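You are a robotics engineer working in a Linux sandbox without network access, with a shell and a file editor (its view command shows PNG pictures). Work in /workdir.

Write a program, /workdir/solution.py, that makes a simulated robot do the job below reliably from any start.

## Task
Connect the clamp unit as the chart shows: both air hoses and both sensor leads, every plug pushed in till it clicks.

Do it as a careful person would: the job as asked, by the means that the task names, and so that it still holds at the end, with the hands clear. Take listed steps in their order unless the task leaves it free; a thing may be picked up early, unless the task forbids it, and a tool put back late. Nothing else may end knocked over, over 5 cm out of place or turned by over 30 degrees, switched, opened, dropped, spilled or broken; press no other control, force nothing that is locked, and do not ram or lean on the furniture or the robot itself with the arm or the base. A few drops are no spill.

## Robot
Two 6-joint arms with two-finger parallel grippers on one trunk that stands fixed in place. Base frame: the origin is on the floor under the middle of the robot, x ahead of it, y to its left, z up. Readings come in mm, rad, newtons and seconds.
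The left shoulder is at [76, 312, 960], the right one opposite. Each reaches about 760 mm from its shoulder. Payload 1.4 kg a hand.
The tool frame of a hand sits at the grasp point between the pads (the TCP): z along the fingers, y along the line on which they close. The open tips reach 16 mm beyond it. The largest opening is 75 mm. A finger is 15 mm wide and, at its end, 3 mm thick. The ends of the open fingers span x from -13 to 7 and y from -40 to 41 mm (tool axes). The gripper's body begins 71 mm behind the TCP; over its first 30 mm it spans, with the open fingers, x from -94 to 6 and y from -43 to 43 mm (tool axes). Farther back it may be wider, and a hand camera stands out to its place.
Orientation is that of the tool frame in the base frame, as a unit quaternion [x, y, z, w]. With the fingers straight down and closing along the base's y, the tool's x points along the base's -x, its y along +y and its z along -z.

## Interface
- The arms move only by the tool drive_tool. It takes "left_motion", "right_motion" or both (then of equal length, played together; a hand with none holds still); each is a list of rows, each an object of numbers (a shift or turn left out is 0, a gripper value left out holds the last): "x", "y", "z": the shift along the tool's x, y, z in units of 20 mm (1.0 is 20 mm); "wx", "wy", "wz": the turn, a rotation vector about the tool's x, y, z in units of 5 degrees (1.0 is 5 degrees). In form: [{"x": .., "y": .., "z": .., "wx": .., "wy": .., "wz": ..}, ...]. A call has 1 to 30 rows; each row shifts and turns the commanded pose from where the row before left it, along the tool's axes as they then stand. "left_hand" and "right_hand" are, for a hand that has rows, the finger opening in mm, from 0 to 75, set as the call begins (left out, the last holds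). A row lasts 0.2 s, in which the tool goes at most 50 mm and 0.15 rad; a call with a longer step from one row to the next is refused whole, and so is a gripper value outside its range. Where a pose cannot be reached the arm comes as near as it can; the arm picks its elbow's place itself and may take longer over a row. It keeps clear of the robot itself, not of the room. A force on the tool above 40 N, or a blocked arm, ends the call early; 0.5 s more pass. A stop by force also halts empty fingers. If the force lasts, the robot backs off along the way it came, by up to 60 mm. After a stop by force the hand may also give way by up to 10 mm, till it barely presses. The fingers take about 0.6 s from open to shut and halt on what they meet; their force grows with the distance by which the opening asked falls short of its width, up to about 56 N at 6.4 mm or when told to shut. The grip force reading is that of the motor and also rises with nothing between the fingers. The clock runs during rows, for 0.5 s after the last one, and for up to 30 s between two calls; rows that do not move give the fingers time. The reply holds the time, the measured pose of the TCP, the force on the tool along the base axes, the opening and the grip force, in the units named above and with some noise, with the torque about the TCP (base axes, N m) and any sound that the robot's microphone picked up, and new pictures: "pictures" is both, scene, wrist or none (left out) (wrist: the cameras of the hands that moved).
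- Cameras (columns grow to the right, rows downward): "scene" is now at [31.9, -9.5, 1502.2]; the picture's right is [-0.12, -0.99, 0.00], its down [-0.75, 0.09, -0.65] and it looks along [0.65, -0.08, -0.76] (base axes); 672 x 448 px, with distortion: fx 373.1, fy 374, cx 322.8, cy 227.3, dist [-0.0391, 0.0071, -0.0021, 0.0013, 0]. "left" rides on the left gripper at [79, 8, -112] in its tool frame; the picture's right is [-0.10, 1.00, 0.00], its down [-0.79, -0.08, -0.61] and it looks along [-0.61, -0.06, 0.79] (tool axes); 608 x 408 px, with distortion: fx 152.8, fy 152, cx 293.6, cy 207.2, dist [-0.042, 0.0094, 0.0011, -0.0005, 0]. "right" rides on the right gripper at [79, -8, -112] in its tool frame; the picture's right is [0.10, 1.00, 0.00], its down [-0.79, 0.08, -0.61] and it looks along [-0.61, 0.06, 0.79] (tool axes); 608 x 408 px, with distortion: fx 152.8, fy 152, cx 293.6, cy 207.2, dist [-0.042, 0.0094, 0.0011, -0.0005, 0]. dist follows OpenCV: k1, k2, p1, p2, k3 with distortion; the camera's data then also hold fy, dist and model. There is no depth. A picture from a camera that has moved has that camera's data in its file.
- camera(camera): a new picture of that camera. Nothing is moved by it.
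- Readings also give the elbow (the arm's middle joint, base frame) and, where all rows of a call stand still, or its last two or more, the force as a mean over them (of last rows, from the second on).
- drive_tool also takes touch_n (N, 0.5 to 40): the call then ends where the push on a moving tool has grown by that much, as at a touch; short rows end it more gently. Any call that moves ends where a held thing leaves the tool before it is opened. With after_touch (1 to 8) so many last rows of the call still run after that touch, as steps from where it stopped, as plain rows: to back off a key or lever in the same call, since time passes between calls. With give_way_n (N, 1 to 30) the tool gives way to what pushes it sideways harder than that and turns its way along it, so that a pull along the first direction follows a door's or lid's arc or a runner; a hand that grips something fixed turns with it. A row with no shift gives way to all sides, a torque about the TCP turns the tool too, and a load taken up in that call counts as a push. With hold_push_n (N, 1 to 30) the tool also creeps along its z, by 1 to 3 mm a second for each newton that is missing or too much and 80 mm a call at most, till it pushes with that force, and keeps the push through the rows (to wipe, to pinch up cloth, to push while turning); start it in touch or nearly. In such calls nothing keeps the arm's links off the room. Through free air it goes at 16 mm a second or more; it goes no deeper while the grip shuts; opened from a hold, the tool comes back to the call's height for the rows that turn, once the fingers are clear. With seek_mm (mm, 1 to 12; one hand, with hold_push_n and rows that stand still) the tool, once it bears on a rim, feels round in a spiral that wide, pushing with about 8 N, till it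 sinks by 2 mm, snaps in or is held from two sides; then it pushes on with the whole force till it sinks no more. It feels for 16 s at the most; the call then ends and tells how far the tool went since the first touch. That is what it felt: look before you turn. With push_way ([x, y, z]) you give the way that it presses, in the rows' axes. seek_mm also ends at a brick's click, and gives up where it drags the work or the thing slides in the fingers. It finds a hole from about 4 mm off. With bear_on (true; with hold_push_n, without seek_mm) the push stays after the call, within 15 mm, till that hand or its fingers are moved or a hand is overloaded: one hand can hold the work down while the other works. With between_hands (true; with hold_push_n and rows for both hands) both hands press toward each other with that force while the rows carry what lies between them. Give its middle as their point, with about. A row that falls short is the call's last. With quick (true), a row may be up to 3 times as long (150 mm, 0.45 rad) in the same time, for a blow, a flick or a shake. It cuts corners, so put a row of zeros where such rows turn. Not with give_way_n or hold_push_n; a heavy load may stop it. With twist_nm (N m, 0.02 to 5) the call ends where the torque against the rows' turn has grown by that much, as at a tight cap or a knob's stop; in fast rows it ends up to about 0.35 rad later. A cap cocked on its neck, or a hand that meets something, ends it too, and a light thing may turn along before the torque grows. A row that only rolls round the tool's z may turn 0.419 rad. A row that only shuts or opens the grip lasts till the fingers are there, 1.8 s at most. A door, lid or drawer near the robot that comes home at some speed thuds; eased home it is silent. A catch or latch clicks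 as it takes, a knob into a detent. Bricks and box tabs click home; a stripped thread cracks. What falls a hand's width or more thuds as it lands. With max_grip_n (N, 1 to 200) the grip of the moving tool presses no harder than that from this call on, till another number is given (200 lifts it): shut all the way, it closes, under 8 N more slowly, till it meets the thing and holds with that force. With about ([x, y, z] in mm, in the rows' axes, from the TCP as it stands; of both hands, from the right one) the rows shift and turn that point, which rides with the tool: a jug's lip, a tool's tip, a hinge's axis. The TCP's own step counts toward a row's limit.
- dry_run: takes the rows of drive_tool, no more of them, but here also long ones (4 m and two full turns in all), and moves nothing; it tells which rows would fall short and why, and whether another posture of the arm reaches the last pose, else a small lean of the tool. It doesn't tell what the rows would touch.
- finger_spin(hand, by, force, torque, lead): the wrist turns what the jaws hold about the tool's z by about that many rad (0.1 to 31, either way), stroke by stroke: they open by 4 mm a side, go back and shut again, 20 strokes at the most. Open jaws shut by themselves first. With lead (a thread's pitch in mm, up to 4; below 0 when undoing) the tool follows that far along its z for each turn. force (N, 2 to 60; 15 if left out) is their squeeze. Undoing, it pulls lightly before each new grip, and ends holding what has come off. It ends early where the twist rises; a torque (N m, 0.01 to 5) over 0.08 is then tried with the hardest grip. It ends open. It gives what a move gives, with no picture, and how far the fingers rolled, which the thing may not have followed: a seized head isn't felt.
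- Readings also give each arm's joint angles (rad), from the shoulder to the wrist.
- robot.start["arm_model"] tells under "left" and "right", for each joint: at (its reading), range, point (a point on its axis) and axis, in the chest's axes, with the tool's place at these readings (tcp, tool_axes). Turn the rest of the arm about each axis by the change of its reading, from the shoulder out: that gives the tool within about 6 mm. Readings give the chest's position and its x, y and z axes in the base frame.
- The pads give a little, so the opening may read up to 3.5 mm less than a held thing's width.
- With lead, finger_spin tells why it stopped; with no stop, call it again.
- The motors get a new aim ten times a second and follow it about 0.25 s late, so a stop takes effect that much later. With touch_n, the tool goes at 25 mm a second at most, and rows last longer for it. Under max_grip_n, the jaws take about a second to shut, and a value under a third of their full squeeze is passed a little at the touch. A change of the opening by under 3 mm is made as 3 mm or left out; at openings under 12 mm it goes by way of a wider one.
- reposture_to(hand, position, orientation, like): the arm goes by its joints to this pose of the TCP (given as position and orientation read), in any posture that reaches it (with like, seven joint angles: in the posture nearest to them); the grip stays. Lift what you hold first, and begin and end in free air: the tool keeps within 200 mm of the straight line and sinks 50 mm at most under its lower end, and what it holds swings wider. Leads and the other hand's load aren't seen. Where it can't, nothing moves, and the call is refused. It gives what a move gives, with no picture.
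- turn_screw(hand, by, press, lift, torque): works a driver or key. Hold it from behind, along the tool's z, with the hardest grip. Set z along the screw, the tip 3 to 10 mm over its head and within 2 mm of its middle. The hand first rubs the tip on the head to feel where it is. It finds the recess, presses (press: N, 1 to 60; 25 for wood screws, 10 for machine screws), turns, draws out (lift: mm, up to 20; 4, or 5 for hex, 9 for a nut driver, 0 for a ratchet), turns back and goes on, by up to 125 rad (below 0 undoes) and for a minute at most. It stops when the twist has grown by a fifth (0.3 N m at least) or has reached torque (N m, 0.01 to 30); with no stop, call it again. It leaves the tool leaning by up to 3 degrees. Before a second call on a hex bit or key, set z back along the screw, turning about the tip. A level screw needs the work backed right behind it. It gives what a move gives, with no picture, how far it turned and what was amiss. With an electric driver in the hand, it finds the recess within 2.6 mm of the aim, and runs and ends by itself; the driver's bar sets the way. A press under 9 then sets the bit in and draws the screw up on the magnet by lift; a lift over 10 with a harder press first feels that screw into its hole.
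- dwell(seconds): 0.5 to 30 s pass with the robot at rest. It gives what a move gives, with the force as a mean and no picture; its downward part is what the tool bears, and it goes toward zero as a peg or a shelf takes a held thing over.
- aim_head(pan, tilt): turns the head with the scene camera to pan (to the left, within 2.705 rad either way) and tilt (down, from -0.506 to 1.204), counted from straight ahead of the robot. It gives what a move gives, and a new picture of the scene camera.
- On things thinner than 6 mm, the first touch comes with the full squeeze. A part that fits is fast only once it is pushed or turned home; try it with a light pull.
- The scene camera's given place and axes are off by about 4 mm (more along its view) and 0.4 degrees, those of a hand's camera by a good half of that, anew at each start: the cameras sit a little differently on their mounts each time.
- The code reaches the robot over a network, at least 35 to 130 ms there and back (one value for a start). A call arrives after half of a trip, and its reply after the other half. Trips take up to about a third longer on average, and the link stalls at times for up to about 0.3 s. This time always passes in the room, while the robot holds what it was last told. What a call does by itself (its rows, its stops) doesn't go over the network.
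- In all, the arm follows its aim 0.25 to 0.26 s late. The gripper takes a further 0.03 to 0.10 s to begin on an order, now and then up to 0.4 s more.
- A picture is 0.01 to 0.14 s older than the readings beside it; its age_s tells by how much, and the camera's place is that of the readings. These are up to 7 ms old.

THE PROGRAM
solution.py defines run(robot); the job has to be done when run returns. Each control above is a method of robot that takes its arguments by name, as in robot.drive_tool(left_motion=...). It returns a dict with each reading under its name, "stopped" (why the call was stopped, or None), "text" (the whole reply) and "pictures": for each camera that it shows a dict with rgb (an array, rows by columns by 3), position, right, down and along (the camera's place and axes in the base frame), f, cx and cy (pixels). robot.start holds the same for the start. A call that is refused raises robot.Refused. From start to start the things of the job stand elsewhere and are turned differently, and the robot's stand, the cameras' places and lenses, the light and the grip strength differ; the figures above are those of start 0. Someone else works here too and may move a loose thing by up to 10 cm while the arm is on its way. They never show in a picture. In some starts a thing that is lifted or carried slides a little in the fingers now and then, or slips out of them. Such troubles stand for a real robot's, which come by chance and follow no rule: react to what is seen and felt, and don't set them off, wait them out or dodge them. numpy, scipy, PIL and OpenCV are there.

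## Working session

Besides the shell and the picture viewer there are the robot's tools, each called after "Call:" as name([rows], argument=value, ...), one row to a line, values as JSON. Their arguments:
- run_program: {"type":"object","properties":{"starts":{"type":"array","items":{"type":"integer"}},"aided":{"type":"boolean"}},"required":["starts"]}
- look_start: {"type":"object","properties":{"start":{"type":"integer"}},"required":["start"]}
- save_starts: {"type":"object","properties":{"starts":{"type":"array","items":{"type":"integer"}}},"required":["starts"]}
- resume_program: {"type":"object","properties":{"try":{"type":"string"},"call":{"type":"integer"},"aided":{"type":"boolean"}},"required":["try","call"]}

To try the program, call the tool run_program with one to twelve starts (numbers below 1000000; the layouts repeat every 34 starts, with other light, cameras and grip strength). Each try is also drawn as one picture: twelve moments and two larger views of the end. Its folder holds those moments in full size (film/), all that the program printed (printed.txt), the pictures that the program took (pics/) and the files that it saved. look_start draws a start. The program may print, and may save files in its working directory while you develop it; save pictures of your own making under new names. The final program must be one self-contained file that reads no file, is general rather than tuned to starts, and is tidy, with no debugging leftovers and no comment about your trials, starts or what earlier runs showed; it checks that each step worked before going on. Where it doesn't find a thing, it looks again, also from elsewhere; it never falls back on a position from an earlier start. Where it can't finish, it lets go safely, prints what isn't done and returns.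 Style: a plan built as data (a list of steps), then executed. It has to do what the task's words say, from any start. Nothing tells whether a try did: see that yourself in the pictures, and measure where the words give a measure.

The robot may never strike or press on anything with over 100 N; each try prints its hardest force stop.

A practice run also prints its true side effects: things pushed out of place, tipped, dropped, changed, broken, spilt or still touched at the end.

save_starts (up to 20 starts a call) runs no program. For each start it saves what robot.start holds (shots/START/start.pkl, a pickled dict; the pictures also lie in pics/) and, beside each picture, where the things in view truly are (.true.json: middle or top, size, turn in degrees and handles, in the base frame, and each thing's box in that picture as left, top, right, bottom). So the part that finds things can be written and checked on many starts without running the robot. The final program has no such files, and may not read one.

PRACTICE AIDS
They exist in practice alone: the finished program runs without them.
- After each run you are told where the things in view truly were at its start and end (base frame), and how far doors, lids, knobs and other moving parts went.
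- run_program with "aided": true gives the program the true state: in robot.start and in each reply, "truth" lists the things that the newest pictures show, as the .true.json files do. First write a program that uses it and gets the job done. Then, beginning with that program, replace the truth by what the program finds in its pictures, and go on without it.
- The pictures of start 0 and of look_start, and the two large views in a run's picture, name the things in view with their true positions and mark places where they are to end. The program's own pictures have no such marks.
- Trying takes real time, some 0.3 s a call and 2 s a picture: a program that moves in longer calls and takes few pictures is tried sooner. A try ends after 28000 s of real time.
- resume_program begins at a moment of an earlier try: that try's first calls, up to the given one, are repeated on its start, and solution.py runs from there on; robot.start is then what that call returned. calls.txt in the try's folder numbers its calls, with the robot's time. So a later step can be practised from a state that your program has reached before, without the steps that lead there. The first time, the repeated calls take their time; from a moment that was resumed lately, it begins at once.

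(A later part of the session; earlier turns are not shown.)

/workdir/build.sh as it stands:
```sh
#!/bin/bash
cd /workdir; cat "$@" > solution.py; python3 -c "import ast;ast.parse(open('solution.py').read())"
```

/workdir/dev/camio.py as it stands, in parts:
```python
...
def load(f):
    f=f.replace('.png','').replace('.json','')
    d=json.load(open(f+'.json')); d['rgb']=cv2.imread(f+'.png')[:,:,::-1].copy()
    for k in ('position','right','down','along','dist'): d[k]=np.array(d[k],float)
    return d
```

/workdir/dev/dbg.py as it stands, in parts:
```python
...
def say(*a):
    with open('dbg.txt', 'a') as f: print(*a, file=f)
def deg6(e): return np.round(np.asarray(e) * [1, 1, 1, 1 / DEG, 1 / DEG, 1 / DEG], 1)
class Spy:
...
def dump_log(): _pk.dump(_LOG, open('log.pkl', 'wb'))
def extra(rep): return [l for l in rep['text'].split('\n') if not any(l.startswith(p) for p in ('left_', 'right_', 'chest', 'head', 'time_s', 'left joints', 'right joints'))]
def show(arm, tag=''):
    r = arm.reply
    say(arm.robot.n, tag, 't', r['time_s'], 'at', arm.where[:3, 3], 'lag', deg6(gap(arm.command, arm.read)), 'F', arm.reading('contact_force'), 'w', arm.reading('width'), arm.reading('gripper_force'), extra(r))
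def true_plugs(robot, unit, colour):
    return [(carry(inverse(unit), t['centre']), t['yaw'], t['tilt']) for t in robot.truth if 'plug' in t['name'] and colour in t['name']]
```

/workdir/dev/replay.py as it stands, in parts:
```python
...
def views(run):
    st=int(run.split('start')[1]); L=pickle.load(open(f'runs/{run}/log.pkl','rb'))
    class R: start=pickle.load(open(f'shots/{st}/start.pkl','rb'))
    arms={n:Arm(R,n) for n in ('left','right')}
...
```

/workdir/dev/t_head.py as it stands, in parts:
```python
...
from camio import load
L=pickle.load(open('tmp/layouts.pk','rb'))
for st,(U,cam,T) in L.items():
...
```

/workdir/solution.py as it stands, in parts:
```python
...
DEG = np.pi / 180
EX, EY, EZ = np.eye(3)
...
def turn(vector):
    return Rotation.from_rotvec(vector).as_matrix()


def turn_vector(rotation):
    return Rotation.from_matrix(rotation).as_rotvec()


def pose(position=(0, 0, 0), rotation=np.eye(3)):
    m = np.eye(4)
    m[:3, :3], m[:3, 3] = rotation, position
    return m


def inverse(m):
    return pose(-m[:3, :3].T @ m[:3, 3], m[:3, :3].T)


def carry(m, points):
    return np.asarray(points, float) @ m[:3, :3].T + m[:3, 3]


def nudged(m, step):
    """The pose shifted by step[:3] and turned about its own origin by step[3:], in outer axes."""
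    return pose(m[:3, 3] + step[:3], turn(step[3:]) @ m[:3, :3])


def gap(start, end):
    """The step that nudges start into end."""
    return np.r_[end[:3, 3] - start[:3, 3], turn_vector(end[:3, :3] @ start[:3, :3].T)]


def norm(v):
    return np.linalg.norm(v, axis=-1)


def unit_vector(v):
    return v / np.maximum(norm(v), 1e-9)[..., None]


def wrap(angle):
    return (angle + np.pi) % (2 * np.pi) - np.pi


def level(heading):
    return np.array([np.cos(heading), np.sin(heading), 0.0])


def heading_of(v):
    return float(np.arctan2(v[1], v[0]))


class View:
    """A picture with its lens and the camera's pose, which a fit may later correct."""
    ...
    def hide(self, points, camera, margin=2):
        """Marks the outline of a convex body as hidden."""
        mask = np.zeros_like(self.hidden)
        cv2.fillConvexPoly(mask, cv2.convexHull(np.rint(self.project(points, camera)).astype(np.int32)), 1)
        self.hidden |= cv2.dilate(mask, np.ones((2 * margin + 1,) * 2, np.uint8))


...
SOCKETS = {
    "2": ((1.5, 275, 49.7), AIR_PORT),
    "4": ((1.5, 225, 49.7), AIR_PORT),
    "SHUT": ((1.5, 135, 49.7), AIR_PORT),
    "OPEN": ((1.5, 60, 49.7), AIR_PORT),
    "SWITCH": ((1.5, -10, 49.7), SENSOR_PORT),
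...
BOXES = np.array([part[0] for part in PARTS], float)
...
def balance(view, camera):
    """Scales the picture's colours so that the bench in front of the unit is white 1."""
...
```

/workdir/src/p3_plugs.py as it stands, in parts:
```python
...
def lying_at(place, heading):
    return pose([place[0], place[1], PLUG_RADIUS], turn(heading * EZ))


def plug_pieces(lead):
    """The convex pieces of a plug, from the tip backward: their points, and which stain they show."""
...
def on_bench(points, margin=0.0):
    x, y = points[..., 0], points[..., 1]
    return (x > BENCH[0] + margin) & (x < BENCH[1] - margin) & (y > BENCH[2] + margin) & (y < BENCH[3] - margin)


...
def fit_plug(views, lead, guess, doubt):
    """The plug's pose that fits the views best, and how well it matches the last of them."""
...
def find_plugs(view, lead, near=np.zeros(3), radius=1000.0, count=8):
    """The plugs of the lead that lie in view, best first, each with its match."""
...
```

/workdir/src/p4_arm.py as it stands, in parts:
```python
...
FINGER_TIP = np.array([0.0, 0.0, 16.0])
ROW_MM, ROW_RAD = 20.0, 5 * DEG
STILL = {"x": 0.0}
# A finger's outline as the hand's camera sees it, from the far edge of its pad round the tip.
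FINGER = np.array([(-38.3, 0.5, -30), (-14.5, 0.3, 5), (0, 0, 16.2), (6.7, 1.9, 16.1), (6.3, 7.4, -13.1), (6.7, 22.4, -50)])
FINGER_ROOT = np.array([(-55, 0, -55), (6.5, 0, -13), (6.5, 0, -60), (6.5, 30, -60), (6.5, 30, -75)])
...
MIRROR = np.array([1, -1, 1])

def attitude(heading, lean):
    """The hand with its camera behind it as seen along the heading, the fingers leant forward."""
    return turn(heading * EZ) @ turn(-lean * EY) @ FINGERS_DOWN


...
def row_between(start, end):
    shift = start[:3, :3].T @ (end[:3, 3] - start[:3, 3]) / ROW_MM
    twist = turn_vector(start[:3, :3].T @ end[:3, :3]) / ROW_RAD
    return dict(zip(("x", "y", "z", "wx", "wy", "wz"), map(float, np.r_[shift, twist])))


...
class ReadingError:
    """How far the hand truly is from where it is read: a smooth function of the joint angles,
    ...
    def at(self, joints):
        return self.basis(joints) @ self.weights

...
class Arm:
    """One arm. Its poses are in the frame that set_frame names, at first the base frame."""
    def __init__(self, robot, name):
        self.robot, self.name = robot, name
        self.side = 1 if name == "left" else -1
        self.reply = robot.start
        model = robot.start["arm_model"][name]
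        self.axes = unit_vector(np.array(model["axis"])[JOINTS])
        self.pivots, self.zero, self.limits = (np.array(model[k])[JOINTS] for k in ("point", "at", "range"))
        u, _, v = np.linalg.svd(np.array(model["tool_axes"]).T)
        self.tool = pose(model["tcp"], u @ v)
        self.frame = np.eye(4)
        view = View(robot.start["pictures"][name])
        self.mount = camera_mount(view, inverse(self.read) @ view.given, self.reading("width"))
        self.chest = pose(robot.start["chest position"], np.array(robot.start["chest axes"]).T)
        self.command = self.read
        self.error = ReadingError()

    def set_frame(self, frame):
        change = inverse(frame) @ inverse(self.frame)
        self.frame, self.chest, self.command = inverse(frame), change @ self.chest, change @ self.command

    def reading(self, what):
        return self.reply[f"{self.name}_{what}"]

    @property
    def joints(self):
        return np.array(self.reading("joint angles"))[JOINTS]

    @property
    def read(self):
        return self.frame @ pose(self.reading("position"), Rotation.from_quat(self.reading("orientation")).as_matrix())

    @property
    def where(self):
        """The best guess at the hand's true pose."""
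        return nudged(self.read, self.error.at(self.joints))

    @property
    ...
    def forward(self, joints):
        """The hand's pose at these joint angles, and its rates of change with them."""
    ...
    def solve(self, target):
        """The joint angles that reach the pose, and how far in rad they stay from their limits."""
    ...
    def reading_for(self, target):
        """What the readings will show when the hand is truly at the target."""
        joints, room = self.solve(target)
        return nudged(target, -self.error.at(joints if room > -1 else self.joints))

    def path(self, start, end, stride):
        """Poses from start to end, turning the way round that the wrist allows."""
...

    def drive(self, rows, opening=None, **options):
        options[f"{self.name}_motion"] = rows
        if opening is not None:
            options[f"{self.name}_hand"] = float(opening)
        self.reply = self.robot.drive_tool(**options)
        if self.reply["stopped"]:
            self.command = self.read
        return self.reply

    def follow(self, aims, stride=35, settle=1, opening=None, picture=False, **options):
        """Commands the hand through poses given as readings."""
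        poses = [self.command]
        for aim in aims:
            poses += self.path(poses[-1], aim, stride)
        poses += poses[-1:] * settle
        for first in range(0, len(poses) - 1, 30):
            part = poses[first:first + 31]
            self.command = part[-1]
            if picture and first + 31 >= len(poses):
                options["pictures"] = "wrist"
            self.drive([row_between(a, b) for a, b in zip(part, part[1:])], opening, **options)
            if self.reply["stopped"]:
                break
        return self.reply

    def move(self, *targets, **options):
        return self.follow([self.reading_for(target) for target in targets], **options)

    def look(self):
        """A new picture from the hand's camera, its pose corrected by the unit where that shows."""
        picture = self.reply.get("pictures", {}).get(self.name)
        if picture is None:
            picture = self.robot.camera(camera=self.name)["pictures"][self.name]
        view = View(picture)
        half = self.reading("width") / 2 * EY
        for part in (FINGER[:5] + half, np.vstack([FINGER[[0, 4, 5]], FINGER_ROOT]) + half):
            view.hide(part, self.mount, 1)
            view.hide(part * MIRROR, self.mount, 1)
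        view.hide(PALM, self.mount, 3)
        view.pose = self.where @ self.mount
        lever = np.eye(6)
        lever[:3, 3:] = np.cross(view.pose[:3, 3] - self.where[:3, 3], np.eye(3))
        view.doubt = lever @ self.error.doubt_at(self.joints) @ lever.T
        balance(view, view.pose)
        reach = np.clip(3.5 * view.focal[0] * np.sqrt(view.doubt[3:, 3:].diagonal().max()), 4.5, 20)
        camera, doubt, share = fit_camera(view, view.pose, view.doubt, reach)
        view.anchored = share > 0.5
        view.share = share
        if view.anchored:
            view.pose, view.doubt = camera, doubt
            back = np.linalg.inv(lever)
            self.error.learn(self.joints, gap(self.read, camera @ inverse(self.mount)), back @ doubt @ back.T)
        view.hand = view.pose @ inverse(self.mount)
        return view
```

```bash
cd /workdir && python3 - <<'E'
s=open('/workdir/src/p4_arm.py').read()
s=s.replace('''STILL = {"x": 0.0}
''','''STILL = {"x": 0.0}
STIFFNESS = np.array([180, 270, 275, 13.3, 13.9, 12]) * 1000  # of the joints, N mm per rad
''')
s=s.replace('''def attitude(''','''class Trouble(Exception):
    """A step did not work."""


def attitude(''',1)
a=s.index("    def drive("); b=s.index("    def look(")
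s=s[:a]+'''    def drive(self, rows, opening=None, **options):
        options[f"{self.name}_motion"] = rows
        if opening is not None:
            options[f"{self.name}_hand"] = float(opening)
        self.reply = self.robot.drive_tool(**options)
        self.clicked = self.clicked or "snap" in self.reply["text"] or "click" in self.reply["text"]

    def follow(self, aims, stride=35, settle=1, opening=None, picture=False, **options):
        """Commands the hand through poses given as readings. Tells whether it ended at a touch."""
        poses = [self.command]
        for aim in aims:
            poses += self.path(poses[-1], aim, stride)
        poses += poses[-1:] * settle
        for first in range(0, len(poses) - 1, 30):
            part = poses[first:first + 31]
            if picture and first + 31 >= len(poses):
                options["pictures"] = "wrist"
            self.drive([row_between(a, b) for a, b in zip(part, part[1:])], opening, **options)
            self.command, stopped = part[-1], self.reply["stopped"]
            if stopped and "as much as was asked" in stopped:
                way = unit_vector(part[-1][:3, 3] - part[0][:3, 3])
                self.command = nudged(part[-1], np.r_[way * (way @ gap(part[-1], self.read)[:3]), 0, 0, 0])
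                return True
            if stopped or "out of reach" in self.reply["text"]:
                self.command = self.read
                raise Trouble(f"the {self.name} arm: {stopped or 'out of reach'}")
        return False

    def move(self, *targets, **options):
        return self.follow([self.reading_for(target) for target in targets], **options)

    def shift(self, step, **options):
        return self.follow([nudged(self.command, np.r_[step, np.zeros(6 - len(step))])], **options)

    def grip(self, opening, picture=False):
        self.follow([], settle=4, opening=opening, picture=picture)

    def press(self, force, tip, rotation):
        """One step toward pushing along x with this force at the tip, and with none sideways,
        while the hand's readings keep the rotation."""
        rates, lever = self.forward(self.joints)[1], self.read[:3, :3] @ tip
        more = (force * EX + self.force) * [0.8, 0.7, 0.7]
        twist = 0.7 * turn_vector(rotation @ self.read[:3, :3].T)
        give = rates @ (rates.T @ np.r_[more, np.cross(lever, more)] / STIFFNESS)
        self.shift(np.r_[-np.cross(twist, lever), twist] + give, stride=6, settle=3)

'''+s[b:]
s=s.replace('''    @property
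    def shoulder(''','''    @property
    def force(self):
        return self.frame[:3, :3] @ (self.reply.get(f"{self.name}_mean force") or self.reading("contact_force"))

    @property
    def shoulder(''')
s=s.replace('''        self.error = ReadingError()
''','''        self.error = ReadingError()
        self.clicked = False
''')
s=s.replace("        view.share = share\n","        view.share = share  # DEV\n")
open('/workdir/src/p4_arm.py','w').write(s)
E
cat > src/p5_plan.py <<'E'


# ---------------------------------------------------------------- choosing grips and places

Grip = namedtuple("Grip", "arm backward lean skew")
OPENING = 35.0
HOVER = 65.0
FINGER_HEEL = np.array([5.5, 0.0, 16.0])  # what meets the bench first
BACK_WALL = (200, 330, -800, 800, 0, 900)
LOOP_DEPTH = 170.0  # how far the bend of a lead that lies in a U is behind its plugs


def socket_at(name):
    return np.array(SOCKETS[name][0], float)


def before_socket(name, depth):
    """The pose of a plug whose tip is that deep in the socket."""
    return pose(socket_at(name) + (depth - TIP) * EX)


def hand_for(plug, grip, height=0.0):
    """The hand's pose with its fingers round a lying plug, or that much higher."""
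    heading = heading_of(plug[:3, 0]) + np.pi * grip.backward + grip.skew
    rotation = attitude(heading, grip.lean)
    place = plug[:3, 3] - 6 * grip.backward * plug[:3, 0] - rotation @ FINGER_TIP
    place[2] = plug[2, 3] - PLUG_RADIUS - (rotation @ FINGER_HEEL)[2] + height
    return pose(place, rotation)


def hand_points(mount):
    """Points all over the hand, its fingers open round a plug."""
    corners = np.vstack([FINGER, FINGER_ROOT, (-8.5, 2, 16)]) + OPENING / 2 * EY
    finger = np.vstack([corners[3] + share * (corners - corners[3]) for share in (0.25, 0.5, 0.75, 1)])
    palm = np.stack(np.meshgrid(np.linspace(-94, 6, 5), np.linspace(-43, 43, 5), (-71, -100, -140)), -1)
    camera = mount[:3, 3] + np.stack(np.meshgrid(*[(-17, 0, 17)] * 3), -1)
    return np.vstack([finger, finger * MIRROR, palm.reshape(-1, 3), camera.reshape(-1, 3)])


def obstacles(taken):
    """Boxes round the unit, the chart, the wall and the plugs in the sockets that are taken."""
    plugs = [(-70, 0, y - 7, y + 7, z - 12, z + 7) for _, y, z in map(socket_at, taken)]
    return np.vstack([BOXES, CHART, BACK_WALL, *plugs])


def clearance(points, boxes):
    points = np.asarray(points, float)[:, None]
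    return norm(np.maximum(np.maximum(boxes[:, 0::2] - points, points - boxes[:, 1::2]), 0)).min()


def grip_cost(plug, grip, boxes):
    """How awkward the grip is: infinite where the hand cannot get there."""
    free = clearance(carry(hand_for(plug, grip), hand_points(grip.arm.mount)), boxes)
    if free < 4:
        return np.inf
    room = min(grip.arm.solve(hand_for(plug, grip, height))[1] for height in (0, HOVER))
    if room < 0.05:
        return np.inf
    return abs(grip.lean / DEG - 28) / 8 + abs(grip.skew) / (6 * DEG) + max(0, 15 - free) / 3 + max(0, 0.2 - room) * 15


def grips(arms, backward):
    return [Grip(arm, backward, lean * DEG, skew * DEG)
            for arm in arms for lean in (28, 35, 42) for skew in (0, -9, 9, -18, 18)]


def best_grip(plug, socket, arms, boxes):
    """The cost and the grip with which the plug can be taken and put into the socket."""
    best = (np.inf, None)
    for grip in grips(arms, False):
        if abs(grip.skew) / (6 * DEG) < best[0]:
            room = grip.arm.solve(hand_for(before_socket(socket, PIN_LENGTH), grip._replace(skew=0)))[1]
            cost = grip_cost(plug, grip, boxes) + max(0, 0.3 - room) * 15 if room > 0.06 else np.inf
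            best = min(best, (cost, grip), key=lambda option: option[0])
    return best


def best_backward_grip(plug, arms, boxes):
    return min(((grip_cost(plug, grip, boxes), grip) for grip in grips(arms, True)), key=lambda option: option[0])


def in_loop(plug, partner):
    """Whether the two plugs lie side by side, the lead between them in a U."""
    return partner is not None and plug[:3, 0] @ partner[:3, 0] > -0.2 and norm(plug[:3, 3] - partner[:3, 3]) < 220


def socket_for(plug, partner, lead):
    """Of a lead with both ends loose, the socket for this plug that leaves the lead uncrossed."""
    right, left = sorted(lead.sockets, key=lambda name: socket_at(name)[1])
    if in_loop(plug, partner):
        return left if carry(inverse(plug), partner[:3, 3])[1] < 0 else right
    middle = partner[1, 3] if partner is not None else plug[1, 3] - 100 * plug[1, 0]
    return left if plug[1, 3] > middle else right


def turned_place(plug, partner, grip, boxes):
    """Where to lay down a plug that is held backward so that it can then be taken forward."""
    ends, bend = np.array([(TIP, 0, 0), (-24, 0, 0)]), np.zeros((0, 3))
    if in_loop(plug, partner):
        side = np.sign(carry(inverse(plug), partner[:3, 3])[1]) * 90 * EY
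        ends = np.vstack([ends, ends + side])
        bend = np.array([back * EX + share * side for back in (-70, -120, -LOOP_DEPTH) for share in (0, 1)])
    options = []
    for x in np.arange(-120, 121, 20):
        for y in plug[1, 3] + np.arange(-140, 141, 20):
            bearing = heading_of((x, y, 0) - grip.arm.shoulder)
            for angle in np.array([-100, -90, -80, 80, 90, 100]) * DEG:
                place = lying_at((x, y), bearing + angle)
                if on_bench(carry(place, ends), 45).all() and on_bench(carry(place, bend), -30).all():
                    free = clearance(carry(place, np.vstack([ends, bend])), boxes)
                    if free > 25:
                        swing = abs(wrap(bearing + angle - heading_of(plug[:3, 0])))
                        options.append((norm(place[:3, 3] - plug[:3, 3]) / 100 + swing / 2 + max(0, 50 - free) / 20
                                        + (angle * grip.arm.side > 0), place))
    best = (np.inf, None)
    for cost, place in sorted(options, key=lambda option: option[0])[:150]:
        if cost < best[0]:
            cost += sum(grip_cost(place, grip._replace(backward=way, skew=0), boxes) for way in (True, False))
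            best = min(best, (cost, place), key=lambda option: option[0])
    return best[1]
E
cat > src/p6_job.py <<'E'


# ---------------------------------------------------------------- the job

HELD = np.array([2.5, 0.3, 1.0, 3 * DEG, 1 * DEG])  # doubt in a held plug's pose, as in LYING
GOOD_MATCH = 0.87
FLEX = 0.2  # mm that the hand gives for each newton, unseen by the readings
AIM_OFFSETS = [(0, 0), (0, 2), (0, -2), (2, 0), (-2, 0), (0, 4), (0, -4)]


def in_fingers(plug):
    """The pose, in the hand's frame, that a plug takes as the pads shut on it."""
    along = unit_vector(plug[:3, 0] * [1, 0, 1])
    up = np.cross(along, EY) * np.sign(along[0]) * -1
    return pose(plug[:3, 3] * [1, 0, 1], np.c_[along, np.cross(up, along), up])


class Job:
    def __init__(self, robot):
        self.robot = robot
        self.arms = [Arm(robot, name) for name in ("left", "right")]
        self.unit = self.head = None
        self.seated = {}  # the lead in each socket that is done

    # -------- looking

    def park(self, arm):
        rest = arm.frame @ pose((230, arm.side * 470, 1000), attitude(0, 0))
        if norm(gap(arm.command, rest)[:3]) > 30:
            above = nudged(arm.command, np.r_[0, 0, max(0, arm.frame[2, 3] + 900 - arm.command[2, 3]), 0, 0, 0])
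            arm.follow([above, rest], stride=45)

    def head_view(self):
        for arm in self.arms:
            self.park(arm)
        view = View(self.robot.camera(camera="scene")["pictures"]["scene"])
        balance(view, self.head)
        view.pose = self.head
        return view

    def find_unit(self):
        for arm in self.arms:
            self.park(arm)
        for pan, tilt in ((0, 1.0), (0.15, 0.95), (-0.15, 0.95), (0, 0.8)):
            view = View(self.robot.aim_head(pan=pan, tilt=tilt)["pictures"]["scene"])
            self.unit = find_unit(view)
            if self.unit is not None:
                self.head = view.pose
                for arm in self.arms:
                    arm.set_frame(self.unit)
                say("unit", self.unit[:3, 3], heading_of(self.unit[:3, 0]) / DEG)  # DEV
                return
        raise Trouble("the clamp unit is not in view")

    def learn_arms(self):
        """Looks at the unit with each hand, to learn how far the hands are from their readings."""
        for arm in self.arms:
            for y, heading in ((150, 0), (230, -50)):
                arm.move(pose((-90, arm.side * y, 130), attitude(arm.side * heading * DEG, 28 * DEG)),
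                         opening=OPENING, picture=True)
                view = arm.look()
                show(arm, "learn %.2f %s" % (view.share, deg6(arm.error.at(arm.joints))))  # DEV
            self.park(arm)

    def loose_plugs(self, view, lead, **where):
        for name in self.seated:
            view.hide(carry(before_socket(name, PIN_LENGTH), np.vstack([p for p, _ in plug_pieces(lead)])), view.pose, 1)
        found = find_plugs(view, lead, **where)
        say("   found", lead.name, [(p5(p), round(float(m), 2)) for p, m in found if m > 0.6])  # DEV
        return [plug for plug, match in found if match > GOOD_MATCH]

    # -------- taking a plug

    def hover(self, lead, plug, grip):
        """Looks at the plug from just above. Gives it as seen from there, and the hand's pose."""
        arm = grip.arm
        above = hand_for(plug, grip, HOVER)
        high = [pose((*m[:2, 3], max(m[2, 3], 160)), m[:3, :3]) for m in (arm.where, above)]
        arm.move(*high[norm(gap(arm.where, above)[:2]) < 30:], above, opening=OPENING, picture=True)
        view = arm.look()
        show(arm, "hover %.2f" % view.share)  # DEV
        plugs = self.loose_plugs(view, lead, near=plug[:3, 3], radius=45, count=4)
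        plugs = [p for p in plugs if norm(p[:3, 3] - plug[:3, 3]) < 30 and p[:3, 0] @ plug[:3, 0] > 0.9]
        if not plugs:
            raise Trouble(f"the plug of the {lead.name} is not where it was")
        return plugs[0], view.hand

    def touch_down(self, arm):
        if not arm.shift((0, 0, -35), touch_n=3, stride=5, settle=0, picture=True):
            raise Trouble("the fingers did not meet the bench")

    def take(self, lead, plug, grip):
        """Grips the plug. Gives its pose in the hand's frame."""
        arm = grip.arm
        plug, hand = self.hover(lead, plug, grip)
        arm.shift(gap(hand, hand_for(plug, grip, 14)), stride=25)
        for _ in range(3):
            self.touch_down(arm)
            view = arm.look()
            sunk = plug[2, 3] - PLUG_RADIUS - carry(view.hand, FINGER_HEEL)[2]
            show(arm, "touch %.2f sunk %.1f" % (view.share, sunk))  # DEV
            sunk = -carry(view.hand, FINGER_HEEL)[2]
            view.pose, hand = (nudged(m, np.r_[0, 0, sunk, 0, 0, 0]) for m in (view.pose, view.hand))
            plug, match = fit_plug([view], lead, lying_at(plug[:2, 3], heading_of(plug[:3, 0])), LYING * [1, 1, 0.3, 0.3, 1])
            miss = gap(hand, hand_for(plug, grip))
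            say("   between", p5(plug), round(match, 2), "miss", deg6(miss))  # DEV
            if match < 0.8:
                raise Trouble(f"the plug of the {lead.name} is not between the fingers")
            if abs(miss[:3] @ plug[:3, 0]) < 3.5 and abs(miss[:3] @ plug[:3, 1]) < 4:
                break
            arm.shift((0, 0, 9), settle=0)
            arm.shift(miss * [1, 1, 0, 0, 0, 1], stride=10)
        else:
            raise Trouble("the fingers did not get round the plug")
        arm.grip(0)
        show(arm, "shut")  # DEV
        self.check_held(arm)
        return in_fingers(inverse(hand) @ plug)

    def check_held(self, arm):
        if not 10.5 < arm.reading("width") < 15.5:
            raise Trouble("the plug is not in the fingers")

    def bring(self, arm, held, *places, **options):
        """Moves the held plug through these poses."""
        arm.move(*[place @ inverse(held) for place in places], **options)
        self.check_held(arm)

    def let_go(self, arm):
        arm.grip(OPENING)
        arm.shift((0, 0, 70), settle=0)

    def turn_round(self, lead, plug, partner, grip):
        """Lays a plug that points at the robot down sideways, where it can be taken from behind."""
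        arm = grip.arm
        place = turned_place(plug, partner, grip, obstacles(self.seated))
        if place is None:
            raise Trouble(f"no room to turn the {lead.name} round")
        say("turn round to", p5(place))  # DEV
        held = self.take(lead, plug, grip)
        start = arm.where @ held
        self.bring(arm, held, *[nudged(m, np.r_[0, 0, z, 0, 0, 0]) for m, z in ((start, 110), (place, 110), (place, 14))], stride=25)
        self.touch_down(arm)
        self.let_go(arm)

    # -------- plugging in

    def to_socket(self, arm, held, socket, height):
        start, end = arm.where @ held, before_socket(socket, -30)
        over = [pose((*m[:2, 3], height), turn(heading_of(m[:3, 0]) * EZ)) for m in (start, end)]
        self.bring(arm, held, *over, end, stride=25, picture=True)

    def push_in(self, arm, held, socket, offset):
        """One go at the socket from just before it. Tells whether the plug clicked."""
        tip = carry(held, TIP * EX)
        self.bring(arm, held, nudged(before_socket(socket, -12), np.r_[0, offset, 0, 0, 0]), stride=10)
        for depth in (-9, -6):
            goal = nudged(before_socket(socket, depth), np.r_[0, offset, 0, 0, 0]) @ inverse(held)
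            arm.shift(gap(arm.where, goal), stride=5, settle=2, picture=depth == -6)
        view = arm.look()
        show(arm, "front %.2f tip %s" % (view.share, carry(view.hand, tip) - socket_at(socket)))  # DEV
        if not view.anchored:
            raise Trouble(f"the hand's camera does not make out socket {socket}")
        error = gap(arm.read, view.hand)
        rotation = turn(-error[3:]) @ goal[:3, :3]

        def tip_place():
            return carry(nudged(arm.read, error), tip) - socket_at(socket) + FLEX * min(arm.force[0], 0) * EX

        arm.clicked = False
        for _ in range(10):
            miss = gap(nudged(arm.read, error), goal) * 0.6
            miss[1:3] = 0.6 * (offset - tip_place()[1:]) - np.cross(miss[3:], arm.read[:3, :3] @ tip)[1:]
            miss[0] = 2.0 if tip_place()[0] < -4.5 or norm(offset - tip_place()[1:]) < 1.0 or tip_place()[0] > 0 else 1.0
            arm.shift(miss, stride=4, settle=2)
            say("     feel", tip_place(), arm.force)  # DEV
            if tip_place()[0] > 3 or (arm.force[0] < -5 and tip_place()[0] > -3):
                break
        for force in (6, 8, 10, 12, 15, 18, 21, 23, 25, 27, 29, 31, 33):
            arm.press(force, tip, rotation)
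            say("     push", force, tip_place(), arm.force, deg6(gap(nudged(arm.read, error), goal))[3:], extra(arm.reply))  # DEV
            if arm.clicked or (force >= 12 and tip_place()[0] < 3) or tip_place()[0] > 20:
                break
        for force in (12, 5, 1, 0)[force < 15:]:
            arm.press(force, tip, rotation)
        say("     eased", tip_place(), arm.force, arm.clicked)  # DEV
        return arm.clicked

    def plug_in(self, lead, arm, held, socket):
        arm.look()
        for offset in AIM_OFFSETS:
            if self.push_in(arm, held, socket, np.array(offset, float)):
                self.seated[socket] = lead
                self.let_go(arm)
                return
            arm.shift((-12, 0, 0), stride=4)
        raise Trouble(f"the plug did not click into socket {socket}")

    def lay_down(self, arm):
        """Puts whatever the hand holds on the bench, and takes the hand away."""
        if arm.reading("width") < 20:
            if arm.reading("width") > 3:
                here = arm.where
                arm.move(pose((min(here[0, 3], -70), here[1, 3], here[2, 3]), here[:3, :3]), stride=15)
                arm.shift((0, 0, min(0, 35 - here[2, 3])), stride=15)
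                arm.shift((0, 0, -35), touch_n=3, stride=5, settle=0)
            self.let_go(arm)

    def connect_end(self, lead):
        """Takes one loose plug of the lead to its socket; a plug that points the wrong way is turned first."""
        free = [name for name in lead.sockets if name not in self.seated]
        plugs = self.loose_plugs(self.head_view(), lead)[:len(free)]
        say_truth(self, lead)  # DEV
        if not plugs:
            raise Trouble(f"no loose plug of the {lead.name} is in view")
        boxes, options = obstacles(self.seated), []
        for plug, partner in zip(plugs, plugs[::-1] if len(plugs) == 2 else [None]):
            socket = free[0] if len(free) == 1 else socket_for(plug, partner, lead)
            cost, grip = best_grip(plug, socket, self.arms, boxes)
            if grip is None:
                cost, grip = best_backward_grip(plug, self.arms, boxes)
                cost += 10
            options.append((cost + 4 * (socket != free[0]), plug, partner, socket, grip))
        cost, plug, partner, socket, grip = min(options, key=lambda option: option[0])
        say("plan", lead.name, socket, grip.arm.name, grip.backward, grip.lean / DEG, grip.skew / DEG, [o[0] for o in options])  # DEV
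        if cost == np.inf:
            raise Trouble(f"no hand can take a plug of the {lead.name}")
        if grip.backward:
            self.turn_round(lead, plug, partner, grip)
            return False
        held = self.take(lead, plug, grip)
        say("   held", held[:3, 3], held[:3, 0])  # DEV
        self.to_socket(grip.arm, held, socket, 220 if in_loop(plug, partner) else 55 if len(free) == 2 else 95)
        self.plug_in(lead, grip.arm, held, socket)
        return True

    def connect(self, lead):
        """Gets one more end of the lead into its socket, trying again where something goes wrong."""
        for _ in range(4):
            try:
                if self.connect_end(lead):
                    return
            except Trouble as trouble:
                print(f"{lead.name}: {trouble}")
                say("TROUBLE", trouble)  # DEV
                for arm in self.arms:
                    self.lay_down(arm)
        raise Trouble(f"the {lead.name} is not connected")

    def retire(self):
        for arm in self.arms:
            self.park(arm)
        self.head_view()  # DEV


PLAN = [
    (Job.find_unit,),
    (Job.learn_arms,),
    (Job.connect, BLACK),
    (Job.connect, BLACK),
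    (Job.connect, YELLOW),
    (Job.connect, YELLOW),
    (Job.connect, BLUE),
    (Job.connect, BLUE),
    (Job.connect, GREEN),
    (Job.connect, GREEN),
    (Job.retire,),
]


def run(robot):
    robot = Spy(robot)  # DEV
    job = Job(robot)
    for action, *arguments in PLAN:
        try:
            action(job, *arguments)
        except Trouble as trouble:
            print(f"Not done: {trouble}")
        finally:  # DEV
            dump_log()  # DEV
    print("seated", sorted(job.seated))  # DEV
E
cat >> dev/dbg.py <<'E'
def p5(p): return np.round(np.r_[p[:3,3],-np.arcsin(p[2,0])/DEG,heading_of(p[:,0])/DEG],1)
def say_truth(job, lead):
    if job.robot.truth: say('   truth', [(np.round(c), y, t) for c, y, t in true_plugs(job.robot, job.unit, lead.name.split()[0])])
E
sed -i "s/'left joints', 'right joints'))\]/'left joints', 'right joints'))]/" dev/dbg.py
cat > mk.sh <<'E'
#!/bin/bash
cd /workdir; ./build.sh src/p[1-6]*.py dev/dbg.py "$@"
E
chmod +x mk.sh; ./mk.sh
export OMP_NUM_THREADS=1 OPENBLAS_NUM_THREADS=1
cat > dev/t_plan.py <<'E'
import pickle,sys,glob,time,json; sys.path.insert(0,'dev')
exec(open('solution.py').read())
L=pickle.load(open('tmp/layouts.pk','rb'))
for st,(U,cam,T) in L.items():
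    if U is None: continue
    class R: start=pickle.load(open(f'shots/{st}/start.pkl','rb'))
    arms=[Arm(R,n) for n in ('left','right')]
    for a in arms: a.set_frame(U)
    s=''; taken=[]; t0=time.time()
    for lead in (BLACK,YELLOW,BLUE,GREEN):
        tr=[(carry(inverse(U),t['centre']),t['yaw']) for t in T if 'plug' in t['name'] and lead.name.split()[0] in t['name']]
        P=[]
        for (c,y),(c2,_) in zip(tr,tr[::-1]):
            h=(y+90)*DEG; ref=(c-c2) if lead in (BLACK,YELLOW) else -EX
            if level(h)@ref<0: h+=np.pi
            P.append(lying_at(c-4.5*level(h),h))
        B=obstacles(taken); s+=' |'
        for p,q in zip(P,P[::-1]):
            so=socket_for(p,q,lead); c,g=best_grip(p,so,arms,B)
            if g is None:
                c,g=best_backward_grip(p,arms,B); pl=turned_place(p,q,g,B) if c<np.inf else None
                s+=' %s:B%s%.0f'%(so,g.arm.name[0],c)+(str(tuple(int(v) for v in p5(pl)[[0,1,4]])).replace(' ','') if pl is not None else '-')
            else: s+=' %s:%s%.0f/%d/%d'%(so,g.arm.name[0],c,g.lean/DEG,g.skew/DEG)
        taken+=lead.sockets
    print(st,'%.0fs'%(time.time()-t0),s)
E
python3 dev/t_plan.py
```

```text
0 6s  | 2:l0/28/0 OPEN:l0/28/0 | SWITCH:r0/28/0 X2:r0/28/0 | SHUT:Bl0(-60,448,-76) 4:Bl0(0,461,-68) | X3:Br0(-40,-390,90) PART:Br0(-60,-435,74)
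3 4s  | 2:l0/28/0 OPEN:l1/28/0 | SWITCH:r0/28/0 X2:r0/28/0 | SHUT:Bl0(40,438,-60) 4:Bl0(-20,466,-64) | X3:Br0(60,-419,78) PART:Br0(40,-435,65)
4 4s  | 2:l0/28/0 OPEN:l0/28/0 | SWITCH:r0/28/0 X2:r0/28/0 | SHUT:Bl0(-60,432,-72) 4:Bl0(60,466,-72) | X3:Br0(60,-426,72) PART:Br0(40,-440,70)
5 3s  | 2:l0/28/0 OPEN:l0/28/0 | SWITCH:r0/28/0 X2:r0/28/0 | SHUT:Bl0(-60,437,-80) 4:Bl0(60,455,-70) | X3:Br0(40,-434,64) PART:Br0(40,-430,65)
6 6s  | 2:l0/28/0 OPEN:l4/35/18 | SWITCH:r0/28/0 X2:r0/28/0 | SHUT:Bl0(0,459,-96) 4:Bl0(0,445,-97) | X3:Br0(-40,-452,55) PART:Br0(-60,-446,44)
7 4s  | 2:l0/28/0 OPEN:l0/28/0 | SWITCH:r0/28/0 X2:r0/28/0 | SHUT:Bl0(-120,428,-62) 4:Bl0(20,472,-65) | X3:Br0(60,-415,79) PART:Br0(40,-436,66)
8 4s  | 2:l0/28/0 OPEN:l0/28/0 | SWITCH:r0/28/0 X2:r0/28/0 | SHUT:Bl0(-20,430,-89) 4:Bl0(-20,434,-88) | X3:Br0(20,-440,57) PART:Br0(20,-432,58)
10 5s  | 2:l0/28/0 OPEN:l0/28/0 | SWITCH:r0/28/0 X2:r0/28/0 | SHUT:Bl0(-80,430,-68) 4:Bl0(0,476,-66) | X3:Br0(-40,-400,88) PART:Br0(-60,-436,73)
11 3s  | 2:l0/28/0 OPEN:l0/28/0 | SWITCH:r0/28/0 X2:r1/28/9 | SHUT:Bl0(20,441,-53) 4:Bl0(20,465,-60) | X3:Br0(80,-418,85) PART:Br0(60,-451,80)
12 6s  | 2:l0/28/0 OPEN:l0/28/0 | SWITCH:r0/28/0 X2:r0/28/0 | SHUT:Bl0(-40,438,-81) 4:Bl1(-20,462,-78) | X3:Br1(-40,-481,58) PART:Blinf-
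13 6s  | 2:l0/28/0 OPEN:l1/28/0 | SWITCH:r0/28/0 X2:r0/28/0 | SHUT:Bl0(-60,439,-74) 4:Bl0(-20,458,-73) | X3:Br0(-20,-470,65) PART:Br0(-80,-425,67)
14 4s  | 2:l0/28/0 OPEN:l0/28/0 | SWITCH:r0/28/0 X2:r0/28/0 | SHUT:Bl0(-80,441,-66) 4:Bl0(0,460,-68) | X3:Br0(-40,-388,90) PART:Br0(-60,-419,75)
15 2s  | 2:l0/28/0 OPEN:l0/28/0 | SWITCH:r0/28/0 X2:r0/28/0 | SHUT:l5/28/-18 4:Bl0(0,475,-64) | X3:Br0(60,-434,75) PART:Br0(40,-427,65)
16 4s  | 2:r2/42/0 OPEN:l0/28/0 | SWITCH:r0/28/0 X2:r0/28/0 | SHUT:Bl0(-40,447,-87) 4:Bl0(-40,358,-111) | X3:Br0(0,-435,56) PART:Br0(-80,-445,49)
18 4s  | 2:l0/28/0 OPEN:l3/35/9 | SWITCH:r0/28/0 X2:r0/28/0 | SHUT:Bl0(40,441,-59) 4:Bl0(0,470,-64) | X3:Br0(60,-435,76) PART:Br0(40,-431,66)
21 4s  | 2:l0/28/0 OPEN:l0/28/0 | SWITCH:r0/28/0 X2:r0/28/0 | SHUT:Bl0(-60,435,-80) 4:Bl0(-20,460,-77) | X3:Br3(20,-429,63) PART:Br0(0,-424,52)
23 4s  | 2:l1/28/-9 OPEN:l0/28/0 | SWITCH:r3/28/0 X2:r0/28/0 | SHUT:Bl0(-40,449,-84) 4:Bl0(-40,433,-87) | X3:Br0(0,-410,50) PART:Br0(0,-445,46)
25 6s  | 2:l1/28/-9 OPEN:Br6(-100,57,123) | SWITCH:r0/28/0 X2:r0/28/0 | SHUT:Bl0(-40,452,-83) 4:Bl0(0,478,-61) | X3:Br0(0,-441,58) PART:Br0(-80,-437,65)
27 3s  | 2:l1/28/0 OPEN:l0/28/0 | SWITCH:r0/28/0 X2:r0/28/0 | SHUT:Bl0(-20,451,-87) 4:Bl0(-20,435,-89) | X3:Br0(-20,-426,45) PART:r3/28/18
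28 7s  | 2:l0/28/0 OPEN:l0/28/0 | SWITCH:r0/28/0 X2:r0/28/0 | SHUT:Bl0(-20,430,-93) 4:Bl0(-40,362,-92) | X3:Br0(-40,-462,60) PART:Br2(-100,-413,61)
29 6s  | 2:l0/28/0 OPEN:l0/28/0 | SWITCH:r0/28/0 X2:r0/28/0 | SHUT:Bl0(-40,447,-84) 4:Bl2(0,471,-72) | X3:Br0(0,-480,64) PART:Br3(-100,-426,65)
30 3s  | 2:l0/28/0 OPEN:l0/28/0 | SWITCH:r0/28/0 X2:r0/28/0 | SHUT:Bl0(-80,428,-65) 4:Bl0(60,453,-69) | X3:Br0(-40,-389,88) PART:Br0(-120,-405,72)
33 7s  | 2:l0/28/0 OPEN:l0/28/0 | SWITCH:r1/35/0 X2:r0/28/0 | SHUT:Bl3(-120,347,-69) 4:Bl0(-40,457,-60) | X3:Br0(-40,-402,86) PART:Br0(-20,-456,89)
```

Call:
run_program(starts=[5,7], aided=true)

```text
start 5: the program crashed; ended at 28 s after 10 calls; force stops 0; side effects: none; picture: runs/015_start5/film.png
truly, at the start (base frame, mm): blue air hose middle [553.0, 425.0, 744.0]; blue hose plug middle [452.0, 401.0, 747.0], turned -55.0 degrees; blue hose plug middle [495.0, 339.0, 747.0], turned -55.0 degrees; black air hose middle [344.0, 190.0, 744.0]; black hose plug middle [362.0, 379.0, 747.0], turned -5.0 degrees; black hose plug middle [327.0, 2.0, 747.0], turned -5.0 degrees; yellow sensor lead middle [318.0, -306.0, 744.0]; yellow sensor plug middle [322.0, -116.0, 747.0], turned -1.0 degrees; yellow sensor plug middle [314.0, -495.0, 747.0], turned -1.0 degrees; green sensor lead middle [631.0, -476.0, 744.0]; green sensor plug middle [530.0, -448.0, 747.0], turned -84.0 degrees; green sensor plug middle [538.0, -524.0, 747.0], turned -84.0 degrees
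truly, at the end (base frame, mm): blue air hose middle [553.0, 425.0, 744.0]; blue hose plug middle [452.0, 401.0, 747.0], turned -55.0 degrees; blue hose plug middle [495.0, 339.0, 747.0], turned -55.0 degrees; black air hose middle [344.0, 190.0, 744.0]; black hose plug middle [362.0, 379.0, 747.0], turned -5.0 degrees; black hose plug middle [327.0, 2.0, 747.0], turned -5.0 degrees; yellow sensor lead middle [318.0, -306.0, 744.0]; yellow sensor plug middle [322.0, -116.0, 747.0], turned -1.0 degrees; yellow sensor plug middle [314.0, -495.0, 747.0], turned -1.0 degrees; green sensor lead middle [631.0, -476.0, 744.0]; green sensor plug middle [530.0, -448.0, 747.0], turned -84.0 degrees; green sensor plug middle [538.0, -524.0, 747.0], turned -84.0 degrees
Traceback (most recent call last):
  File "solution.py", line 1206, in run
    action(job, *arguments)
    ~~~~~~^^^^^^^^^^^^^^^^^
  File "solution.py", line 1171, in connect
    if self.connect_end(lead):
       ~~~~~~~~~~~~~~~~^^^^^^
  File "solution.py", line 1161, in connect_end
    held = self.take(lead, plug, grip)
  File "solution.py", line 1025, in take
    plug, hand = self.hover(lead, plug, grip)
                 ~~~~~~~~~~^^^^^^^^^^^^^^^^^^
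  File "solution.py", line 1009, in hover
    arm.move(*high[norm(gap(arm.where, above)[:2]) < 30:], above, opening=OPENING, picture=True)
              ~~~~^^^^^^^^^^^^^^^^^^^^^^^^^^^^^^^^^^^^^^^
TypeError: slice indices must be integers or None or have an __index__ method

start 7: the program crashed; ended at 29 s after 10 calls; force stops 0; side effects: none; picture: runs/015_start7/film.png
truly, at the start (base frame, mm): blue air hose middle [565.0, 444.0, 744.0]; blue hose plug middle [464.0, 468.0, 747.0], turned -82.0 degrees; blue hose plug middle [475.0, 392.0, 747.0], turned -82.0 degrees; black air hose middle [332.0, 275.0, 744.0]; black hose plug middle [335.0, 465.0, 747.0], turned -1.0 degrees; black hose plug middle [330.0, 86.0, 747.0], turned -1.0 degrees; yellow sensor lead middle [352.0, -205.0, 744.0]; yellow sensor plug middle [381.0, -18.0, 747.0], turned -9.0 degrees; yellow sensor plug middle [322.0, -393.0, 747.0], turned -9.0 degrees; green sensor lead middle [551.0, -463.0, 744.0]; green sensor plug middle [498.0, -373.0, 747.0], turned -128.0 degrees; green sensor plug middle [451.0, -433.0, 747.0], turned -128.0 degrees
truly, at the end (base frame, mm): blue air hose middle [565.0, 444.0, 744.0]; blue hose plug middle [464.0, 468.0, 747.0], turned -82.0 degrees; blue hose plug middle [475.0, 392.0, 747.0], turned -82.0 degrees; black air hose middle [332.0, 275.0, 744.0]; black hose plug middle [335.0, 465.0, 747.0], turned -1.0 degrees; black hose plug middle [330.0, 86.0, 747.0], turned -1.0 degrees; yellow sensor lead middle [352.0, -205.0, 744.0]; yellow sensor plug middle [381.0, -18.0, 747.0], turned -9.0 degrees; yellow sensor plug middle [322.0, -393.0, 747.0], turned -9.0 degrees; green sensor lead middle [551.0, -463.0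, 744.0]; green sensor plug middle [498.0, -373.0, 747.0], turned -128.0 degrees; green sensor plug middle [451.0, -433.0, 747.0], turned -128.0 degrees
Traceback (most recent call last):
  File "solution.py", line 1206, in run
    action(job, *arguments)
    ~~~~~~^^^^^^^^^^^^^^^^^
  File "solution.py", line 1171, in connect
    if self.connect_end(lead):
       ~~~~~~~~~~~~~~~~^^^^^^
  File "solution.py", line 1161, in connect_end
    held = self.take(lead, plug, grip)
  File "solution.py", line 1025, in take
    plug, hand = self.hover(lead, plug, grip)
                 ~~~~~~~~~~^^^^^^^^^^^^^^^^^^
  File "solution.py", line 1009, in hover
    arm.move(*high[norm(gap(arm.where, above)[:2]) < 30:], above, opening=OPENING, picture=True)
              ~~~~^^^^^^^^^^^^^^^^^^^^^^^^^^^^^^^^^^^^^^^
TypeError: slice indices must be integers or None or have an __index__ method
```

```bash
cd /workdir && python3 - <<'E'
s=open('src/p6_job.py').read()
s=s.replace("arm.move(*high[norm(gap(arm.where, above)[:2]) < 30:], above, opening=OPENING, picture=True)","arm.move(*high, above, opening=OPENING, picture=True)")
s=s.replace("for force in (12, 5, 1, 0)[force < 15:]:","for force in [f for f in (12, 5, 1, 0) if f < force]:")
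open('src/p6_job.py','w').write(s)
E
./mk.sh; cat runs/015_start5/dbg.txt | cut -c1-260
```

```text
unit [463.3  -74.02 740.  ] 0.546036851574783
4 learn 0.83 [-0.1  7.3 -1.2  0.2  1.4  1. ] t 12.7 at [-93.65 158.91 128.56] lag [-3.6  1.6 -0.2 -0.   0.9 -0.9] F [-0.7, 1.5, 0.4] w 35.0 0.1 []
5 learn 0.77 [-0.1  6.5 -1.4 -0.1  1.6  1.1] t 15.6 at [-88.25 230.37 129.1 ] lag [ 1.8 -0.1 -0.5 -0.1 -0.   1.2] F [0.6, -0.3, -1.1] w 35.0 0.1 []
7 learn 0.85 [ 1.   4.6 -1.4  0.4  1.1  1.5] t 21.5 at [ -92.29 -145.56  127.44] lag [-3.3 -0.2 -1.2  0.1  0.9  1. ] F [0.1, -0.5, 0.1] w 35.0 0.0 []
8 learn 0.85 [ 3.8  5.8 -0.9  0.8  0.8  1.1] t 24.2 at [ -85.05 -228.94  130.43] lag [ 1.9 -1.3  0.3 -0.4 -0.3 -1. ] F [-0.6, 0.6, -0.8] w 35.0 0.1 []
   found black hose [(array([-101.4,  453.5,    7.2,   -0.7,   84. ]), 0.94), (array([-135.5,   86.5,    7.2,   -0.8,  -94.5]), 0.92)]
   truth [(array([-97., 454.,   7.]), -5.0, 90), (array([-136.,   77.,    7.]), -5.0, 90)]
plan black hose OPEN left False 28.0 0.0 [4.0, 0.0]
```

Call:
run_program(starts=[5,7], aided=true)

```text
start 5: the program ran to its end; ended at 546 s after 289 calls; force stops 0; side effects: none; picture: runs/016_start5/film.png
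truly, at the start (base frame, mm): blue air hose middle [553.0, 425.0, 744.0]; blue hose plug middle [452.0, 401.0, 747.0], turned -55.0 degrees; blue hose plug middle [495.0, 339.0, 747.0], turned -55.0 degrees; black air hose middle [344.0, 190.0, 744.0]; black hose plug middle [362.0, 379.0, 747.0], turned -5.0 degrees; black hose plug middle [327.0, 2.0, 747.0], turned -5.0 degrees; yellow sensor lead middle [318.0, -306.0, 744.0]; yellow sensor plug middle [322.0, -116.0, 747.0], turned -1.0 degrees; yellow sensor plug middle [314.0, -495.0, 747.0], turned -1.0 degrees; green sensor lead middle [631.0, -476.0, 744.0]; green sensor plug middle [530.0, -448.0, 747.0], turned -84.0 degrees; green sensor plug middle [538.0, -524.0, 747.0], turned -84.0 degrees
truly, at the end (base frame, mm): blue air hose middle [354.0, 101.0, 782.0]; blue hose plug middle [449.0, 55.0, 790.0], turned 90.0 degrees; blue hose plug middle [449.0, 145.0, 790.0], turned 90.0 degrees; black air hose middle [293.0, -19.0, 716.0]; black hose plug middle [217.0, -19.0, 556.0], turned 16.0 degrees; black hose plug middle [449.0, -20.0, 790.0], turned 91.0 degrees; yellow sensor lead middle [367.0, -199.0, 768.0]; yellow sensor plug middle [449.0, -90.0, 790.0], turned -90.0 degrees; yellow sensor plug middle [449.0, -310.0, 790.0], turned 90.0 degrees; green sensor lead middle [387.0, -267.0, 781.0]; green sensor plug middle [449.0, -354.0, 790.0], turned 89.0 degrees; green sensor plug middle [449.0, -185.0, 789.0], turned 87.0 degrees
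black hose: the left arm: out of reach
black hose: no loose plug of the black hose is in view
black hose: no loose plug of the black hose is in view
black hose: no loose plug of the black hose is in view
Not done: the black hose is not connected
black hose: no loose plug of the black hose is in view
black hose: no loose plug of the black hose is in view
black hose: no loose plug of the black hose is in view
black hose: no loose plug of the black hose is in view
Not done: the black hose is not connected
green lead: the right arm: out of reach
seated ['4', 'OPEN', 'PART', 'SHUT', 'SWITCH', 'X2', 'X3']

start 7: the program ran to its end; ended at 499 s after 249 calls; force stops 0; side effects: none; picture: runs/016_start7/film.png
truly, at the start (base frame, mm): blue air hose middle [565.0, 444.0, 744.0]; blue hose plug middle [464.0, 468.0, 747.0], turned -82.0 degrees; blue hose plug middle [475.0, 392.0, 747.0], turned -82.0 degrees; black air hose middle [332.0, 275.0, 744.0]; black hose plug middle [335.0, 465.0, 747.0], turned -1.0 degrees; black hose plug middle [330.0, 86.0, 747.0], turned -1.0 degrees; yellow sensor lead middle [352.0, -205.0, 744.0]; yellow sensor plug middle [381.0, -18.0, 747.0], turned -9.0 degrees; yellow sensor plug middle [322.0, -393.0, 747.0], turned -9.0 degrees; green sensor lead middle [551.0, -463.0, 744.0]; green sensor plug middle [498.0, -373.0, 747.0], turned -128.0 degrees; green sensor plug middle [451.0, -433.0, 747.0], turned -128.0 degrees
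truly, at the end (base frame, mm): blue air hose middle [322.0, 230.0, 731.0]; blue hose plug middle [320.0, 193.0, 595.0], turned 34.0 degrees; blue hose plug middle [450.0, 245.0, 790.0], turned 90.0 degrees; black air hose middle [293.0, 77.0, 716.0]; black hose plug middle [216.0, 75.0, 557.0], turned 18.0 degrees; black hose plug middle [449.0, 80.0, 790.0], turned 92.0 degrees; yellow sensor lead middle [363.0, -100.0, 779.0]; yellow sensor plug middle [449.0, 10.0, 790.0], turned -89.0 degrees; yellow sensor plug middle [449.0, -210.0, 790.0], turned 90.0 degrees; green sensor lead middle [352.0, -488.0, 745.0]; green sensor plug middle [386.0, -404.0, 748.0], turned 176.0 degrees; green sensor plug middle [413.0, -423.0, 747.0], turned 119.0 degrees
black hose: no loose plug of the black hose is in view
black hose: no loose plug of the black hose is in view
black hose: no loose plug of the black hose is in view
black hose: no loose plug of the black hose is in view
Not done: the black hose is not connected
blue hose: the left arm: out of reach
blue hose: the left arm: out of reach
blue hose: the left arm: out of reach
Not done: the blue hose is not connected
blue hose: the left arm: out of reach
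blue hose: the left arm: out of reach
green lead: the right arm: out of reach
green lead: no loose plug of the green lead is in view
green lead: no loose plug of the green lead is in view
Not done: the green lead is not connected
green lead: no loose plug of the green lead is in view
green lead: no loose plug of the green lead is in view
green lead: no loose plug of the green lead is in view
green lead: no loose plug of the green lead is in view
Not done: the green lead is not connected
seated ['4', 'OPEN', 'SWITCH', 'X2']
```

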